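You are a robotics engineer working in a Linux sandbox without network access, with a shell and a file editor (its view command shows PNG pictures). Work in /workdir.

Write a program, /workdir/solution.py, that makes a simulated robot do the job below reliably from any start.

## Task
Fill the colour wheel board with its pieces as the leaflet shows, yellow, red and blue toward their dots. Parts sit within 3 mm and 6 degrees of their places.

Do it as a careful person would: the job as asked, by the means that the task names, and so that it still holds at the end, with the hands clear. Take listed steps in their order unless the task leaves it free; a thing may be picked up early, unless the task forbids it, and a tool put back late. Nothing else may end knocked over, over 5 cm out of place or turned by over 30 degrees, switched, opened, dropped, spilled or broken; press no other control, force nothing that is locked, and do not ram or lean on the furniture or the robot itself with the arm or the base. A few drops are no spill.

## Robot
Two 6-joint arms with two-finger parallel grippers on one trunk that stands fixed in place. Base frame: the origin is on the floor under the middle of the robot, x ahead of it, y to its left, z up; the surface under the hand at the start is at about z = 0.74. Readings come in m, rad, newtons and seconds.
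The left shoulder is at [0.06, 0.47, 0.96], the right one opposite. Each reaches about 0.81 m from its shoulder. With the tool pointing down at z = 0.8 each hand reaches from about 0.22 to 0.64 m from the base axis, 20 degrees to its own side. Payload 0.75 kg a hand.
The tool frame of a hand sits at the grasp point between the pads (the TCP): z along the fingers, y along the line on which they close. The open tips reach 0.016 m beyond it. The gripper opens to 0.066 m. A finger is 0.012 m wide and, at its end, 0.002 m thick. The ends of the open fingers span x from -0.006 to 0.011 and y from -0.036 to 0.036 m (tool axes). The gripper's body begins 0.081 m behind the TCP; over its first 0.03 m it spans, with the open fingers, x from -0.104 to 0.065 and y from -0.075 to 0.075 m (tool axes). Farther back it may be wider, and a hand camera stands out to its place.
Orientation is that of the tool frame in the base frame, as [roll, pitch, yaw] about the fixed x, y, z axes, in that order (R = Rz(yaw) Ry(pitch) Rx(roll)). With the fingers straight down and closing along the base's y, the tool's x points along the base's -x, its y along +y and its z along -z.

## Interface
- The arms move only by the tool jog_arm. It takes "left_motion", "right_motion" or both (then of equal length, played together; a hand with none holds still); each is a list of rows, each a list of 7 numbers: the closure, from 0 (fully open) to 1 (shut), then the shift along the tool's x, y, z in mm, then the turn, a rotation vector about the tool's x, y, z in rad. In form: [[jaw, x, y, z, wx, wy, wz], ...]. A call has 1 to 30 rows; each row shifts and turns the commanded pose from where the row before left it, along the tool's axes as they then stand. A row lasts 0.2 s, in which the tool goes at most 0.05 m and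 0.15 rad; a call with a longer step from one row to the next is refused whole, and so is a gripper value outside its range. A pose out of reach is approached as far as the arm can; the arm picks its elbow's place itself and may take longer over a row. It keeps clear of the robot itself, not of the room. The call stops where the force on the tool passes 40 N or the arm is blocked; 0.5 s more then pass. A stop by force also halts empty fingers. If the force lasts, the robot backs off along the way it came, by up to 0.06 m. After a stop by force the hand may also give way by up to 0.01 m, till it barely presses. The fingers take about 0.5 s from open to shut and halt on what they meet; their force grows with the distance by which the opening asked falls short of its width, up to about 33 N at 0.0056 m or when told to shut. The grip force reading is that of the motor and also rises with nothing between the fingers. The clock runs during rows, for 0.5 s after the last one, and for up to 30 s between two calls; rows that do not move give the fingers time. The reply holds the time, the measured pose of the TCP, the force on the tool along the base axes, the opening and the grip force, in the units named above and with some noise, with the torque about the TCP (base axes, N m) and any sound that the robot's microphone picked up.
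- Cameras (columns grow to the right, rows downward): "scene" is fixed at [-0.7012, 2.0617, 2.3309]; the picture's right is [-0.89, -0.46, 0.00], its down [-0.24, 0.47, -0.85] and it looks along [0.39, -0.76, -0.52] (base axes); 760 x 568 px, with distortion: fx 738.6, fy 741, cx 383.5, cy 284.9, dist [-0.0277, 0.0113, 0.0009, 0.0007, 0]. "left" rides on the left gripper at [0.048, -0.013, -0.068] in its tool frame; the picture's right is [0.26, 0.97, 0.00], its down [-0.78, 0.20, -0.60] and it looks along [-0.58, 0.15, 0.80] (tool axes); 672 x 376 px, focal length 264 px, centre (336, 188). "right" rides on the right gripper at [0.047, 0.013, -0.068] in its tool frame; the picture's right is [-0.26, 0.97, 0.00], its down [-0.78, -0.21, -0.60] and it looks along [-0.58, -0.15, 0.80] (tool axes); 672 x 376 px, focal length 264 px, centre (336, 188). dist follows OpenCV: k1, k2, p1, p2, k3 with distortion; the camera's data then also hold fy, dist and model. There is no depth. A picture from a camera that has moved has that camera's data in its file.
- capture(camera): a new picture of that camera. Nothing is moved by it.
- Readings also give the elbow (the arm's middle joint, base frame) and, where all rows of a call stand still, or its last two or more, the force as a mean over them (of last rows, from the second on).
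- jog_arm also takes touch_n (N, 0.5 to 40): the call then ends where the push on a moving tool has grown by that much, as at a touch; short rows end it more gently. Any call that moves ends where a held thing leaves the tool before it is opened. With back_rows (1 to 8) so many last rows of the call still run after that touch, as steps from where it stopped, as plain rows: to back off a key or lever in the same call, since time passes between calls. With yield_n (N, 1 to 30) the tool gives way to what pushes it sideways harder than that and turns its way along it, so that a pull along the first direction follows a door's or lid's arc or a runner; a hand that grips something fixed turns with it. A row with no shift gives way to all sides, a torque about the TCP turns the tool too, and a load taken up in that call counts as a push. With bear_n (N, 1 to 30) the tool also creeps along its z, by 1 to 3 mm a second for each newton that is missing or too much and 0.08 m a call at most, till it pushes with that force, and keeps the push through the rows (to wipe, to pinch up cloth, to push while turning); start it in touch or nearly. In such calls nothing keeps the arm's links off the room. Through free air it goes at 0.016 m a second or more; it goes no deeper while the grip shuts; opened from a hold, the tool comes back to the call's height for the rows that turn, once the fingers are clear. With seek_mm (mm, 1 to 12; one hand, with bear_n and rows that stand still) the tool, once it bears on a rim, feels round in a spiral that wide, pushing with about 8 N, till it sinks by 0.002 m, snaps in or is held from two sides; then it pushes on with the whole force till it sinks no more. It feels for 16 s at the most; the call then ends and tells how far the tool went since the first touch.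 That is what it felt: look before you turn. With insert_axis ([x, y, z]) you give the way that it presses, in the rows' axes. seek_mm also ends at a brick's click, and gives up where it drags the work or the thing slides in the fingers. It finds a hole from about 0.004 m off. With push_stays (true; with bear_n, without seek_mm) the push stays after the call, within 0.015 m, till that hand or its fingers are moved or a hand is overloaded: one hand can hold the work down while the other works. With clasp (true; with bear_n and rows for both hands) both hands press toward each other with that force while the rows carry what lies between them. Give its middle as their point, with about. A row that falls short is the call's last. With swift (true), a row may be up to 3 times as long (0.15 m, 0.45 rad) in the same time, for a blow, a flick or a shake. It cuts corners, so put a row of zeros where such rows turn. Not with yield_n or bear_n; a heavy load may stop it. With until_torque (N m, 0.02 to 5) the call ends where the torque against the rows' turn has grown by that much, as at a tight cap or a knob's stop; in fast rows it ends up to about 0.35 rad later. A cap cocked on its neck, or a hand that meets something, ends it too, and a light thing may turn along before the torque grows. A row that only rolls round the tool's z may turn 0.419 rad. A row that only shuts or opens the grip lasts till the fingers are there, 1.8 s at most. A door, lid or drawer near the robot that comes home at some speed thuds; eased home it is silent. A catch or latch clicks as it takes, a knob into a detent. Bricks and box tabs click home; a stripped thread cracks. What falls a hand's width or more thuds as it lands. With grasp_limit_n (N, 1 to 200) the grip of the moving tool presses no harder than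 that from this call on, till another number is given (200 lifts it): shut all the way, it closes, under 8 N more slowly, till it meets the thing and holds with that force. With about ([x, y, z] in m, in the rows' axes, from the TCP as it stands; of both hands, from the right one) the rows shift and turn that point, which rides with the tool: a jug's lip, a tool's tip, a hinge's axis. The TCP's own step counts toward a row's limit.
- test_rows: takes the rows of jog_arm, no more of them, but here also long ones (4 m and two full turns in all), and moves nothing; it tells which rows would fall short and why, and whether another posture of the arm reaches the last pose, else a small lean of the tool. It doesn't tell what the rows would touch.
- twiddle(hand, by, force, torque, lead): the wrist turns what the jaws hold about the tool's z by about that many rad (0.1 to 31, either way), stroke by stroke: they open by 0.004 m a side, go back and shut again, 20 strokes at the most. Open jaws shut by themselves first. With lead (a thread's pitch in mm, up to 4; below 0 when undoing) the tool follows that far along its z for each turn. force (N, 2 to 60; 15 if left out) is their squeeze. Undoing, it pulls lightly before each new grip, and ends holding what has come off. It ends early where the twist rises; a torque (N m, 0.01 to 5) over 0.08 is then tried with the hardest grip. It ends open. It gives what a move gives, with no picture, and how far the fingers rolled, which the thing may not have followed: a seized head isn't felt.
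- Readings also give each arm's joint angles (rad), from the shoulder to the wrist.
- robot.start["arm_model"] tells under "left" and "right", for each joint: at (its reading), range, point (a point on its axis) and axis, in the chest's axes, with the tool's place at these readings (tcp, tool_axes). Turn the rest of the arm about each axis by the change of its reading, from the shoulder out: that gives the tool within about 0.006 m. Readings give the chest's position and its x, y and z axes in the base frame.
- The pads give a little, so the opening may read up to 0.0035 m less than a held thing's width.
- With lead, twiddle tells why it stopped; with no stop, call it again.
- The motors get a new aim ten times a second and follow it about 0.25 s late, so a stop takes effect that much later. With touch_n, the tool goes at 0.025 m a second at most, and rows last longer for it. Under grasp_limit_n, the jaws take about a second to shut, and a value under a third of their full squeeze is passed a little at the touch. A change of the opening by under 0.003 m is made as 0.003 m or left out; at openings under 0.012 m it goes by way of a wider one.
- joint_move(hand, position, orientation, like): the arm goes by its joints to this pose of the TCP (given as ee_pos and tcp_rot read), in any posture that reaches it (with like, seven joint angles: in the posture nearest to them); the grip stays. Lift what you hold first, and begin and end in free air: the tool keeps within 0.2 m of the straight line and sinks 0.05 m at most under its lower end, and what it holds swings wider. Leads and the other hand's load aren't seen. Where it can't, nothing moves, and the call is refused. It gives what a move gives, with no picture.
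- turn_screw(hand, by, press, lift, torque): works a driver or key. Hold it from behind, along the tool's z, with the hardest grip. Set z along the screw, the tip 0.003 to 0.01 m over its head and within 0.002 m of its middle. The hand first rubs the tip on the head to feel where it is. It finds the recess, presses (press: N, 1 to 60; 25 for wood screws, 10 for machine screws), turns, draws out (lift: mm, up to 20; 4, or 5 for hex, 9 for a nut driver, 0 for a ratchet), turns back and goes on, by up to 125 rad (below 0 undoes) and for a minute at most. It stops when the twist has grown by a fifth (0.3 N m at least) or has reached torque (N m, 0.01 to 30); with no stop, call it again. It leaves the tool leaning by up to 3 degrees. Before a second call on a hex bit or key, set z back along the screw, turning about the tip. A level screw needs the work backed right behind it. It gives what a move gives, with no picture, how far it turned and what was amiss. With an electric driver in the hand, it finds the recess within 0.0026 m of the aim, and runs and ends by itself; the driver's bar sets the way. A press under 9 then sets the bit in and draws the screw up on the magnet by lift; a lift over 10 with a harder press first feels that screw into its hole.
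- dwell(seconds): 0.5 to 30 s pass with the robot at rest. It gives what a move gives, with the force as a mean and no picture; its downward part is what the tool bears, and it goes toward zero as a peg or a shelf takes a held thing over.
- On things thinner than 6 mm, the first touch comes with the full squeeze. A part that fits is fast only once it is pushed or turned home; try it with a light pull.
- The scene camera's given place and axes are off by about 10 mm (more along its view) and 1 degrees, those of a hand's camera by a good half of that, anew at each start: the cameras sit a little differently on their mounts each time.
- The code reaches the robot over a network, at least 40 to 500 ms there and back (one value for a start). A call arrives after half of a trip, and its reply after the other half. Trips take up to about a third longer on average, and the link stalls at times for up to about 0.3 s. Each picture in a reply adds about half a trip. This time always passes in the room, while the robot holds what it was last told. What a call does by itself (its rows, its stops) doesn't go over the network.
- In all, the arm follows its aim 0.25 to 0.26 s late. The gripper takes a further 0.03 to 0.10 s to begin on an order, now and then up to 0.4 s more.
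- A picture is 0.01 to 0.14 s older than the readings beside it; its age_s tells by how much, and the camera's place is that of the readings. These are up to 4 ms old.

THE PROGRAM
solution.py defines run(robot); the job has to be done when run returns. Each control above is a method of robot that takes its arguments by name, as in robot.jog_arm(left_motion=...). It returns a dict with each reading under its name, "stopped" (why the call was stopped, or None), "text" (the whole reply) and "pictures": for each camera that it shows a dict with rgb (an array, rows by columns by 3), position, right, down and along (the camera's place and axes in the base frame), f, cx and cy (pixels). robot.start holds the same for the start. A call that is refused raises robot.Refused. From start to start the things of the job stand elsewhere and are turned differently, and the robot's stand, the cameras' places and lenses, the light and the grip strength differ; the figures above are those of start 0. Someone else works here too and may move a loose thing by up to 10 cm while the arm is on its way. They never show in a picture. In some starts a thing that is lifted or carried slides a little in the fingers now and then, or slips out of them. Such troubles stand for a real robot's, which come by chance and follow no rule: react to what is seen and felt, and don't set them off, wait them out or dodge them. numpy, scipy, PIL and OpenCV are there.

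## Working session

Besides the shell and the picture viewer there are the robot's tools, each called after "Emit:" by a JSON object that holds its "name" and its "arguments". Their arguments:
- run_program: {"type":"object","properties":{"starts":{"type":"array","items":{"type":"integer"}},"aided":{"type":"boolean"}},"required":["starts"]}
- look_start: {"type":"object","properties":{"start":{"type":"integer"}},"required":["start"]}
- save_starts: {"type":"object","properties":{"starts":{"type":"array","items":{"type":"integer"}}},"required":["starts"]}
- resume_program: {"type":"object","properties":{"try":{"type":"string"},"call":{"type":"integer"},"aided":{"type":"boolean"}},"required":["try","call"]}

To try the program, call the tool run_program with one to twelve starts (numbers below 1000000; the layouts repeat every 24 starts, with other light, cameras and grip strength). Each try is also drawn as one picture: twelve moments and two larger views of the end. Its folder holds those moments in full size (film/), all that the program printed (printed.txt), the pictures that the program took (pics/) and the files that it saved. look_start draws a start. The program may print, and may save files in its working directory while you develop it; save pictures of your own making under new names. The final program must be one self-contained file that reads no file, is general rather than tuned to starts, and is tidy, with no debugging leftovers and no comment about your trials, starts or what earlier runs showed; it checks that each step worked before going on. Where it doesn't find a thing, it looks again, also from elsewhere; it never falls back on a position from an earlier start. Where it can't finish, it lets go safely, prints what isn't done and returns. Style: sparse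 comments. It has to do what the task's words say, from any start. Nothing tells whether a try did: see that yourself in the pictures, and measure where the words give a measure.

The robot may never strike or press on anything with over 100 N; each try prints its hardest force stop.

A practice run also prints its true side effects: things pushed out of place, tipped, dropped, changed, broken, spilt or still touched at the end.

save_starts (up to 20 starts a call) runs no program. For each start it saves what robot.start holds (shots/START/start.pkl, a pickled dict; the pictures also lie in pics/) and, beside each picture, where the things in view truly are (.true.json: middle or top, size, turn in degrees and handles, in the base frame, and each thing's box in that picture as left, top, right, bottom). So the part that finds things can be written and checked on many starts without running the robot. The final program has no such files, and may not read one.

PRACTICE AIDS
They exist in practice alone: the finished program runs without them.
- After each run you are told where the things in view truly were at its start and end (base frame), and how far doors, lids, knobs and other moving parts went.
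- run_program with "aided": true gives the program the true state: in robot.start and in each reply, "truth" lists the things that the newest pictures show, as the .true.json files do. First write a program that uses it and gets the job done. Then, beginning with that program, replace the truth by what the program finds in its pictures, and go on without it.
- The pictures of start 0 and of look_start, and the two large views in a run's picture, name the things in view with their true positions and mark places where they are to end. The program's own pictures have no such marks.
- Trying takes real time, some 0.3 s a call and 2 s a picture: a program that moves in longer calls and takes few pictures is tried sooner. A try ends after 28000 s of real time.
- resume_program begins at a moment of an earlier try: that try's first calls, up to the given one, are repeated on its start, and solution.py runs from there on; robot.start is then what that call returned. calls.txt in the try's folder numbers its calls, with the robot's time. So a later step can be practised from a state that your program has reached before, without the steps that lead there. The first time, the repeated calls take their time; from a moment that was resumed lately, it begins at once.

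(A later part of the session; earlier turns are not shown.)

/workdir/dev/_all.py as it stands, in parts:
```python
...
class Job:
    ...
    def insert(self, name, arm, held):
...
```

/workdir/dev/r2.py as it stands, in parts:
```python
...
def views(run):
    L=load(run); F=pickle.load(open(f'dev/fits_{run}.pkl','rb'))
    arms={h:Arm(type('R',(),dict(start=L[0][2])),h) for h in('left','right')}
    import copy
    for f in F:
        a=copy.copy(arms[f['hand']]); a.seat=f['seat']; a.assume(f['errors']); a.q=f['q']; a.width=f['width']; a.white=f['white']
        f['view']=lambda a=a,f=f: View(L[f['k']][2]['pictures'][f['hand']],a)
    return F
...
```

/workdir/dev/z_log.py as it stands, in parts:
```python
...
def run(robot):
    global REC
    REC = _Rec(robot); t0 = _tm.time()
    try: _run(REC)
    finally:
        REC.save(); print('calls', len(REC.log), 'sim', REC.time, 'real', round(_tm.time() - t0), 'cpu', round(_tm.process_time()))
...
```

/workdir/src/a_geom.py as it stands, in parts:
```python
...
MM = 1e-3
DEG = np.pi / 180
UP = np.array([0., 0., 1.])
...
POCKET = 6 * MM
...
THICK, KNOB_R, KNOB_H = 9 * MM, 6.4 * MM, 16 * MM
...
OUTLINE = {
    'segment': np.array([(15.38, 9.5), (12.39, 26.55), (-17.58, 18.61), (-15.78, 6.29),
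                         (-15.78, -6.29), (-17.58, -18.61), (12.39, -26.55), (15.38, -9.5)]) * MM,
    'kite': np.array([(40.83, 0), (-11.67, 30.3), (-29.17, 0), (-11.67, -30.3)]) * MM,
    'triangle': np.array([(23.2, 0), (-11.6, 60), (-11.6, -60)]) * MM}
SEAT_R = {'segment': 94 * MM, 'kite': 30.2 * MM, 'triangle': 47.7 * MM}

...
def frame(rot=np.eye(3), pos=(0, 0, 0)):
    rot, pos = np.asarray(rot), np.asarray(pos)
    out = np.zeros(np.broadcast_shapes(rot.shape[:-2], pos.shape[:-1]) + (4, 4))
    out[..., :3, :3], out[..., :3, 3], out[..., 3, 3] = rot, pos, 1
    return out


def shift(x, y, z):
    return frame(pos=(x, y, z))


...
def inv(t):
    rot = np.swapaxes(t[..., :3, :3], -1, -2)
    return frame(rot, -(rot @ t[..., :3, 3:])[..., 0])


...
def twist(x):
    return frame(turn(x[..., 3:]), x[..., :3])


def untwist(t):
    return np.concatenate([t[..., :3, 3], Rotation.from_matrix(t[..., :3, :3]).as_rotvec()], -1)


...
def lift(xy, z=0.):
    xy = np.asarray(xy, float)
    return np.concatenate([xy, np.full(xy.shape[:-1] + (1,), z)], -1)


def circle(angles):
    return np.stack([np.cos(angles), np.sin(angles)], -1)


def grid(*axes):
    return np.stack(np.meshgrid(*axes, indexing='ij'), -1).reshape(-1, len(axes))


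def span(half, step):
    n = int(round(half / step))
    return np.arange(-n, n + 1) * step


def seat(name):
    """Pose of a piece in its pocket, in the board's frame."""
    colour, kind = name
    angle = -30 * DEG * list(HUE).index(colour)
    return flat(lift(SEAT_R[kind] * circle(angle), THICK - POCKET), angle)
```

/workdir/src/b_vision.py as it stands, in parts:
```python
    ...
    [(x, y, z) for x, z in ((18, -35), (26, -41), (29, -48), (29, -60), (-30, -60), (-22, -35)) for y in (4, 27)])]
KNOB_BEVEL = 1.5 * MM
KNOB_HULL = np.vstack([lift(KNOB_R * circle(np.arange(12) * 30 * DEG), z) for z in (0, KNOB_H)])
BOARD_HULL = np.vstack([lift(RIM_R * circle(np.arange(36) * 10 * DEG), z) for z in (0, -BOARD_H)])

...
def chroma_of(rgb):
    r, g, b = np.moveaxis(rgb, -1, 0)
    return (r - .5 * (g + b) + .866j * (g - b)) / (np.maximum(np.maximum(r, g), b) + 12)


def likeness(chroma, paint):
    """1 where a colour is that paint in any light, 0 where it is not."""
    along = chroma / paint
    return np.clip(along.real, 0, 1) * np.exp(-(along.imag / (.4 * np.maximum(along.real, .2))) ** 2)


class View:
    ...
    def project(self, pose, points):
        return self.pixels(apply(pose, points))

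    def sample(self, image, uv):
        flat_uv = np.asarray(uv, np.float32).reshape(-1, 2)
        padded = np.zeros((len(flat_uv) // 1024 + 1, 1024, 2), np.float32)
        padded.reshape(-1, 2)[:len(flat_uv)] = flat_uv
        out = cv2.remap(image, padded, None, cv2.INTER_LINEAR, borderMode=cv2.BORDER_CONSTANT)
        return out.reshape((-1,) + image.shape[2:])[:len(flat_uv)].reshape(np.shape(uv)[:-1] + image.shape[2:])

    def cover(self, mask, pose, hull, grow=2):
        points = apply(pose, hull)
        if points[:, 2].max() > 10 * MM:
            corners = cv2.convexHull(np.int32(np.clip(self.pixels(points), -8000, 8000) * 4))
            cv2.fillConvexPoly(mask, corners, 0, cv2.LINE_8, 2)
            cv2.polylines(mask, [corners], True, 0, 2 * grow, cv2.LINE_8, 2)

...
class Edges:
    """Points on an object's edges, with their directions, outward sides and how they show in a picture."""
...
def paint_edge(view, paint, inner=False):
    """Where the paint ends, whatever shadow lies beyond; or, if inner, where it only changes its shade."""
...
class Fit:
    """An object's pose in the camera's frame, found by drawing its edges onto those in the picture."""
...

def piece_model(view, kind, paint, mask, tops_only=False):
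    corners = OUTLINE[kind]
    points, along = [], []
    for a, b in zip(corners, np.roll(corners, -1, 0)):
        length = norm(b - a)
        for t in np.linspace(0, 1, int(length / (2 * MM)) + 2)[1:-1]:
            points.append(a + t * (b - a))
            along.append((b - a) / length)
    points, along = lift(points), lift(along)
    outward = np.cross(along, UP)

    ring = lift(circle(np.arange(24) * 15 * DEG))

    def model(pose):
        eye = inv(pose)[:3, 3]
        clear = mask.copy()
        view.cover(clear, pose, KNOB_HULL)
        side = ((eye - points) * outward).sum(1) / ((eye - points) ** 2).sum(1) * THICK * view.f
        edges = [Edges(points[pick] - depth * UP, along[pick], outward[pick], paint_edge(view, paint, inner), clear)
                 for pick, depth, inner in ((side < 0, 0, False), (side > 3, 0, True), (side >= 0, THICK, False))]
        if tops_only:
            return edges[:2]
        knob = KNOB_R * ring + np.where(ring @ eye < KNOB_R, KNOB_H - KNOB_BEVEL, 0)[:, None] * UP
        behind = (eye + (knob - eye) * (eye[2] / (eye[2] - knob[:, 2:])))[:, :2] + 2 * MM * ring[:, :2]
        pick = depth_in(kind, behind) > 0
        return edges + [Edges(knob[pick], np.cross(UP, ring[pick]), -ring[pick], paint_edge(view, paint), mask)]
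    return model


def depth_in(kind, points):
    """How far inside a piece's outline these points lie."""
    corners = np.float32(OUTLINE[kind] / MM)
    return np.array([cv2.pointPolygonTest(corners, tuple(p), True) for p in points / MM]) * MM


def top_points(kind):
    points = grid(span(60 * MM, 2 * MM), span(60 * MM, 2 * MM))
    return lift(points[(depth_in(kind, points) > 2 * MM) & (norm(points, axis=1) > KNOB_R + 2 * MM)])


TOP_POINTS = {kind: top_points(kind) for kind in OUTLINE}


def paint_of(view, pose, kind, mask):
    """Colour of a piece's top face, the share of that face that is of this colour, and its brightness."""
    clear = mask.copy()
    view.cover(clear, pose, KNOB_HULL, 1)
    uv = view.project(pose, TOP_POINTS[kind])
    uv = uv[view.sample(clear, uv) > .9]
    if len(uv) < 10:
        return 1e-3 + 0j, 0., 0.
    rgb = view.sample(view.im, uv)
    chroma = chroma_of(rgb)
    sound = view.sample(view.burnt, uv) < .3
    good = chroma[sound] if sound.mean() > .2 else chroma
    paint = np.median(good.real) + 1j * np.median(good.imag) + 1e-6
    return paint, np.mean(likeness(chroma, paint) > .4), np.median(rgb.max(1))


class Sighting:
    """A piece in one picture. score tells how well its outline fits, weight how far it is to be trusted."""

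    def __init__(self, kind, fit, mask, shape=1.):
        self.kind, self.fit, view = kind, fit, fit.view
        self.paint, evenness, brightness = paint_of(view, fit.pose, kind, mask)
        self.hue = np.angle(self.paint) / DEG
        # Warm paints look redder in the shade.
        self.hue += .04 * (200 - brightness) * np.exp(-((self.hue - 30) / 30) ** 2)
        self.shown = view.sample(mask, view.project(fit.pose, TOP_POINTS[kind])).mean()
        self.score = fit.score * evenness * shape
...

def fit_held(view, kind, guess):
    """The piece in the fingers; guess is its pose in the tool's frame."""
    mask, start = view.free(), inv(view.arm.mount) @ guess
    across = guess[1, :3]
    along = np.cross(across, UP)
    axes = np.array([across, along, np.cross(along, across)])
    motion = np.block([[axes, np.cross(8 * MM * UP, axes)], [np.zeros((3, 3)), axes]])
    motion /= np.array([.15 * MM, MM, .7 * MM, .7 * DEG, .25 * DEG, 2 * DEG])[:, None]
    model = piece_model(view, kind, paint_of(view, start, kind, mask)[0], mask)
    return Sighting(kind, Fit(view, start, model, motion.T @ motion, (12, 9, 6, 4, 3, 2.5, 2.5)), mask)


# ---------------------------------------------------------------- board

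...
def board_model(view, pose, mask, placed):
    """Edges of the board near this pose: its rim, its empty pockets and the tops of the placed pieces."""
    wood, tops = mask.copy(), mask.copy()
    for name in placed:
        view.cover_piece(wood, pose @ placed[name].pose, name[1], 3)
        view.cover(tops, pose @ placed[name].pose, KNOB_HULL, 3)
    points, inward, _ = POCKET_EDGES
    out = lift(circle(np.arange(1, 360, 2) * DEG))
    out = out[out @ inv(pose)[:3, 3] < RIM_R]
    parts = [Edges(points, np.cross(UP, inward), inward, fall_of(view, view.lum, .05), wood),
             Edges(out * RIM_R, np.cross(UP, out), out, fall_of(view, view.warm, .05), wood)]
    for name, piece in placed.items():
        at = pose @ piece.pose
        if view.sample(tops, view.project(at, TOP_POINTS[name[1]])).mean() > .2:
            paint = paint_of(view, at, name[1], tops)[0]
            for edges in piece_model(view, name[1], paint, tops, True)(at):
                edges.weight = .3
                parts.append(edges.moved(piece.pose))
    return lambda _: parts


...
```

View /workdir/v/s.png

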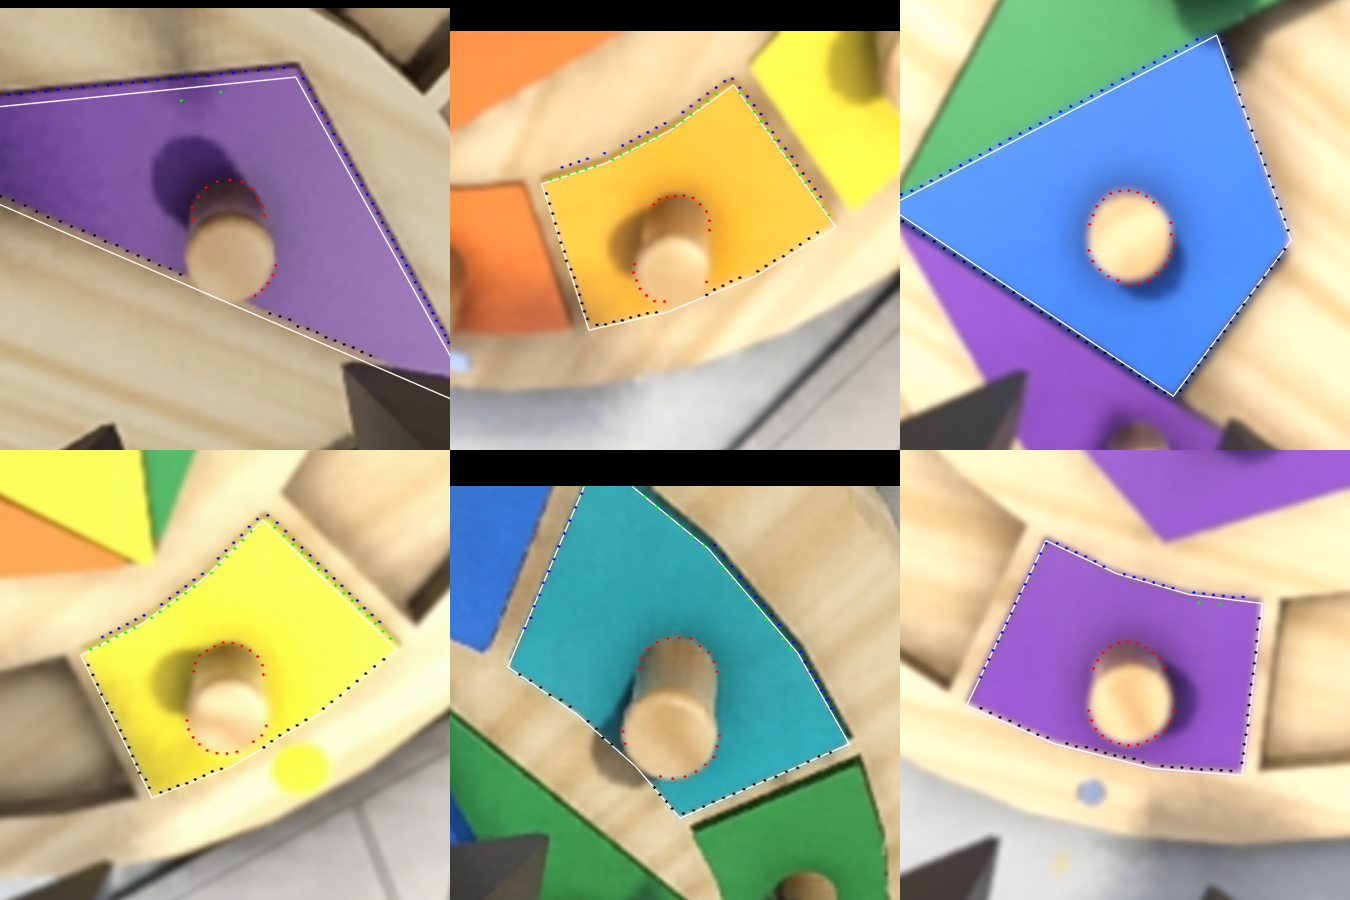

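```bash
cd /workdir && python - <<'EOF'
p='src/a_geom.py'; s=open(p).read()
s=s.replace("np.array([(40.83, 0), (-11.67, 30.3), (-29.17, 0), (-11.67, -30.3)])","np.array([(41.1, 0), (-11.75, 30.5), (-29.35, 0), (-11.75, -30.5)])")
s=s.replace("np.array([(23.2, 0), (-11.6, 60), (-11.6, -60)])","np.array([(23, 0), (-11.5, 59.5), (-11.5, -59.5)])")
s=s.replace("'kite': 30.2 * MM, 'triangle': 47.7 * MM","'kite': 30.2 * MM, 'triangle': 48.2 * MM")
open(p,'w').write(s)
p='src/b_vision.py'; s=open(p).read()
a=s.index("def piece_model"); b=s.index("def paint_of")
s=s[:a]+'''def depth_in(kind, points):
    """How far inside a piece's outline these points lie."""
    corners = np.float32(OUTLINE[kind] / MM)
    return np.array([cv2.pointPolygonTest(corners, tuple(p), True) for p in points / MM]) * MM


def border_of(corners):
    rows = np.array([(a + t * (b - a), (b - a) / norm(b - a)) for a, b in zip(corners, np.roll(corners, -1, 0))
                     for t in np.linspace(0, 1, int(norm(b - a) / (2 * MM)) + 2)[1:-1]])
    return lift(rows[:, 0]), lift(rows[:, 1]), np.cross(lift(rows[:, 1]), UP)


def top_points(kind):
    points = grid(span(60 * MM, 2 * MM), span(60 * MM, 2 * MM))
    return lift(points[(depth_in(kind, points) > 2 * MM) & (norm(points, axis=1) > KNOB_R + 2 * MM)])


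BORDER = {kind: border_of(corners) for kind, corners in OUTLINE.items()}
TOP_POINTS = {kind: top_points(kind) for kind in OUTLINE}
RING = lift(circle(np.arange(24) * 15 * DEG))


def piece_model(view, kind, paint, mask, thick=THICK):
    """Edges of a piece, of whose sides so much shows."""
    points, along, outward = BORDER[kind]
    outer, inner = paint_edge(view, paint), paint_edge(view, paint, True)

    def model(pose):
        eye = inv(pose)[:3, 3]
        clear = mask.copy()
        view.cover(clear, pose, KNOB_HULL)
        side = ((eye - points) * outward).sum(1) / ((eye - points) ** 2).sum(1) * thick * view.f
        edges = [Edges(points[pick] - depth * UP, along[pick], outward[pick], contrast, clear)
                 for pick, depth, contrast in ((side < 0, 0, outer), (side > 3, 0, inner), (side >= 0, thick, outer))]
        knob = KNOB_R * RING + np.where(RING @ eye < KNOB_R, KNOB_H - KNOB_BEVEL, 0)[:, None] * UP
        pick = depth_in(kind, (eye + (knob - eye) * eye[2] / (eye[2] - knob[:, 2:]) + 2 * MM * RING)[:, :2]) > 0
        return edges + [Edges(knob[pick], np.cross(UP, RING[pick]), -RING[pick], outer, mask)]
    return model


'''+s[b:]
a=s.index("def fit_held"); b=s.index("# ---------------------------------------------------------------- board")
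s=s[:a]+'''def paint_map(view, paint, mask):
    """1 on that paint, -1 off it, 0 where the picture does not tell."""
    middle = max(.4, .3 + .75 * likeness(WOOD, paint))
    return np.float32(np.clip((likeness(chroma_of(view.im), paint) - middle) / .12, -1, 1) * mask)


def search_piece(view, kind, paint, mask, guesses, spread):
    """A piece that may lie any way near one of the guesses; the rows of spread are the twists that are likely."""
    painted, random = cv2.GaussianBlur(paint_map(view, paint, mask), (0, 0), 1), np.random.default_rng(0)
    points, _, outward = (part[::2] for part in BORDER[kind])
    probes = [points + side * 1.5 * MM * outward - depth * UP for side in (-1, 1) for depth in (0, .7 * THICK)]
    poses = np.reshape(guesses, (-1, 4, 4))
    for scale, count in ((1, 6000), (.5, 2500), (.3, 1500), (.2, 1500), (.1, 1000)):
        poses = np.resize(poses, (count, 4, 4)) @ twist(scale * random.normal(size=(count, 6)) @ spread)
        top, foot, beside, below, knob = (view.sample(painted, view.project(poses, probe))
                                          for probe in probes + [4.5 * MM * RING[::3] + KNOB_H * UP])
        score = (.7 * top + .3 * foot - np.minimum(beside, below)).mean(1) - .3 * knob.mean(1)
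        poses = poses[np.argsort(-score)[:count // 50]]
    model, firmness = piece_model(view, kind, paint, mask), np.linalg.inv(spread.T @ spread)
    fits = [Fit(view, pose, model, firmness, (6, 4, 3, 2.5, 2)) for pose in poses[:3]]
    return Sighting(kind, max(fits, key=lambda f: f.support), mask)


def fit_held(view, kind, guess):
    """The piece in the fingers; guess is its pose in the tool's frame."""
    mask, start = view.free(), inv(view.arm.mount) @ guess
    across = guess[1, :3]
    along = np.cross(across, UP)
    axes = np.array([across, along, np.cross(along, across)])
    motion = np.block([[axes, np.zeros((3, 3))], [np.cross(8 * MM * UP, axes), axes]])
    spread = motion * np.array([.15 * MM, MM, .7 * MM, .7 * DEG, .25 * DEG, 2 * DEG])[:, None]
    paint = paint_of(view, start, kind, mask)[0]
    near = Sighting(kind, Fit(view, start, piece_model(view, kind, paint, mask), np.linalg.inv(spread.T @ spread),
                              (12, 9, 6, 4, 3, 2.5, 2.5)), mask)
    if near.score > .8:
        return near
    far = search_piece(view, kind, paint, mask, start, spread * np.array([1, 3, 4, 12, 2, 4])[:, None])
    return far if far.score > near.score + .1 else near


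def fit_seated(view, kind, place, paint, mask):
    """The piece at this place in the camera's frame, and whether it lies flat in its pocket."""
    model = piece_model(view, kind, paint, mask, THICK - POCKET)
    sunk = Sighting(kind, Fit(view, place, model, [MM, MM, .1 * MM, .1 * DEG, .1 * DEG, DEG], (8, 6, 4, 3, 2, 2)), mask)
    free = search_piece(view, kind, paint, mask, place @ shift(0, 0, 3 * MM), np.diag([4 * MM] * 3 + [7 * DEG] * 3))
    return sunk, free


'''+s[b:]
s=s.replace("KNOB_BEVEL = 1.5 * MM\n","KNOB_BEVEL = 1.5 * MM\nWOOD = .33 * np.exp(37j * DEG)\n")
s=s.replace("for edges in piece_model(view, name[1], paint, tops, True)(at):\n                edges.weight = .3","for edges in piece_model(view, name[1], paint, tops, THICK - POCKET)(at)[:3]:\n                edges.weight = .6 if name[1] == 'segment' else .2")
open(p,'w').write(s)
EOF
cat > dev/r3.py <<'EOF'
import sys; sys.path.insert(0,'dev')
from r2 import *
S=(1e3,1e3,1e3,57.3,57.3,57.3)
for run in('012_start0','012_start22'):
    F=views(run); last=None
    for i,f in enumerate(F):
        kind=f['name'][1]
        if f['tag']=='after':
            v=f['view'](); mask=v.free(); start=F[i-1]['pose']@seat(f['name']); t=time.time()
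            a,b=fit_seated(v,kind,start,paint_of(v,start,kind,mask)[0],mask)
            print(run[9:],f['k'],f['name'][0][:5],kind[:3],f'{a.score:.2f}',np.round(untwist(inv(start)@a.fit.pose)*S,1)[[0,1,5]],f'{b.score:.2f}',np.round(untwist(inv(start)@b.fit.pose)*S,1))
print(time.time()-t)
EOF
OMP_NUM_THREADS=1 python dev/r3.py | tr -s ' '
```

```text
0 64 green tri 0.91 [0.7 0.2 0. ] 0.91 [ 0.3 0.8 -1.2 0.5 -0. -0.1]
0 86 viole tri 0.89 [ 0.1 -0.3 0. ] 0.91 [ 1.3 -0.8 -3.1 0.6 1.1 0.1]
0 112 orang tri 0.55 [ 0. -0.2 -0.2] 0.91 [-0.3 -0. 0.9 0.5 0.6 -0. ]
0 159 blue kit 0.52 [ 1.5 -0.2 -0.2] 0.88 [ 1.2 0.4 1.9 -1.6 -6.1 -0.4]
0 200 red kit 0.67 [-0.1 1.1 0.6] 0.84 [ 0.2 0.6 1.8 -2.1 -0.4 0.2]
0 242 yello kit 0.11 [-1.9 2. 0.1] 0.26 [ 4.4 3.4 -3.6 -11.6 -9.9 -1. ]
0 267 blue seg 0.79 [0.4 0. 0.3] 0.78 [ 0.3 -0. -0.9 0.5 1.6 0.3]
0 296 red seg 0.76 [ 0.3 -0.1 -0. ] 0.69 [ 1.4 -0.9 -3.8 -1.4 1.3 -0.9]
0 336 yello seg 0.16 [-0.8 0.1 -0.3] 0.79 [-4.9 6.2 7. -0.2 -0.5 0.5]
0 362 green seg 0.60 [0.3 0.2 0.2] 0.88 [ 0.3 0.2 -1.5 -2.2 -1.7 0.1]
0 388 viole seg 0.66 [0.4 0.1 0.1] 0.86 [ 0.3 0.3 -1.6 -0. 1.6 0.2]
0 412 orang seg 0.28 [ 0.6 -0.5 -0.3] 0.53 [ 2.7 1.7 9.6 3.3 4. -1.1]
0 439 lime seg 0.71 [ 0.3 0.1 -0.2] 0.70 [ 0.5 -0.5 -1.6 0.4 0.2 -0.4]
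0 466 turqu seg 0.71 [-0.3 -0.1 -0.1] 0.68 [-0.4 -0.7 -0.7 2. -0.7 -1.5]
0 491 indig seg 0.72 [-0.4 -0.3 0.1] 0.67 [ 0. -0.3 -0.4 1.7 -2.9 -1.1]
0 517 magen seg 0.81 [ 0. -0.3 0.2] 0.91 [ 0.2 -1. -1.2 1.7 1.1 0.2]
0 538 vermi seg 0.78 [-0.1 0.2 -0.1] 0.88 [-0. 0.4 -0. -2.1 1.4 -0.3]
0 578 amber seg 0.32 [ 0.1 -1.4 -0.3] 0.78 [ -1.2 9.5 9.3 10.3 16. -10.5]
22 66 green tri 0.37 [-1.5 0.1 1.9] 0.66 [-2.6 0.3 0.5 1.3 0.7 1.8]
22 91 viole tri 0.88 [ 0.5 -0. 0. ] 0.68 [-1.9 -2.1 -5.5 0.3 -3.2 0.1]
22 113 orang tri 0.70 [ 0.1 0.2 -0.2] 0.86 [ 0. -1.3 2.4 0.1 0.5 -0. ]
22 143 blue kit 0.67 [0. 0.3 0.2] 0.91 [ 0.2 -0.1 1.8 -1.1 -1.1 0.1]
22 170 red kit 0.85 [0.7 0.2 0.3] 0.88 [ 0.4 -0. -0.1 -1.9 -0.8 0.4]
22 196 yello kit 0.65 [ 1.5 0.8 -0.4] 0.79 [ 0.7 1.4 2.6 0.3 0.7 -0.7]
22 222 blue seg 0.86 [0.8 0.2 0.1] 0.77 [ 0.9 0.1 -0.9 0.1 0.9 0.1]
22 249 red seg 0.77 [0.1 0.1 0.1] 0.73 [ 0. 0.1 -0.3 -0.7 1.9 -0.1]
22 276 yello seg 0.77 [0. 0.5 0.4] 0.65 [ 1. -0.9 -2.7 0.4 -0.7 0. ]
22 312 green seg 0.57 [ 0.5 -0.1 -0.1] 0.56 [ 0.9 0.4 -2.9 -0.7 3.2 -0.2]
22 339 viole seg 0.68 [ 0.5 -0. -0.1] 0.63 [ 0.9 0.5 -2.8 -0.5 3.3 0.1]
22 364 orang seg 0.67 [ 0.4 0.1 -0.2] 0.60 [-0.1 0.1 -0.4 -0.3 1. 0.1]
22 384 lime seg 0.76 [-0.2 -0.3 -0. ] 0.70 [ 0.2 0.1 -1.1 -0.1 2.1 0.2]
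22 409 turqu seg 0.76 [-0.1 -0.4 -0.3] 0.86 [-0.1 -0.9 -0.6 2.9 -1.9 -0.5]
22 435 indig seg 0.67 [-0.3 -0. 0.2] 0.62 [-1.8 -0.2 -2.9 -1.6 0.8 0.6]
22 462 magen seg 0.75 [-0. -0.3 -0.4] 0.83 [ 0.3 0.3 -1.4 -3. 0.5 -0.8]
22 489 vermi seg 0.76 [ 0.1 -0. -0.2] 0.78 [ 1.1 -0.8 -2.1 -0.3 2.3 -0.6]
22 519 amber seg 0.67 [0.2 0.1 0.5] 0.58 [ 1.9 -2. -4.9 0.8 -1.9 0.5]
0.13808202743530273
```

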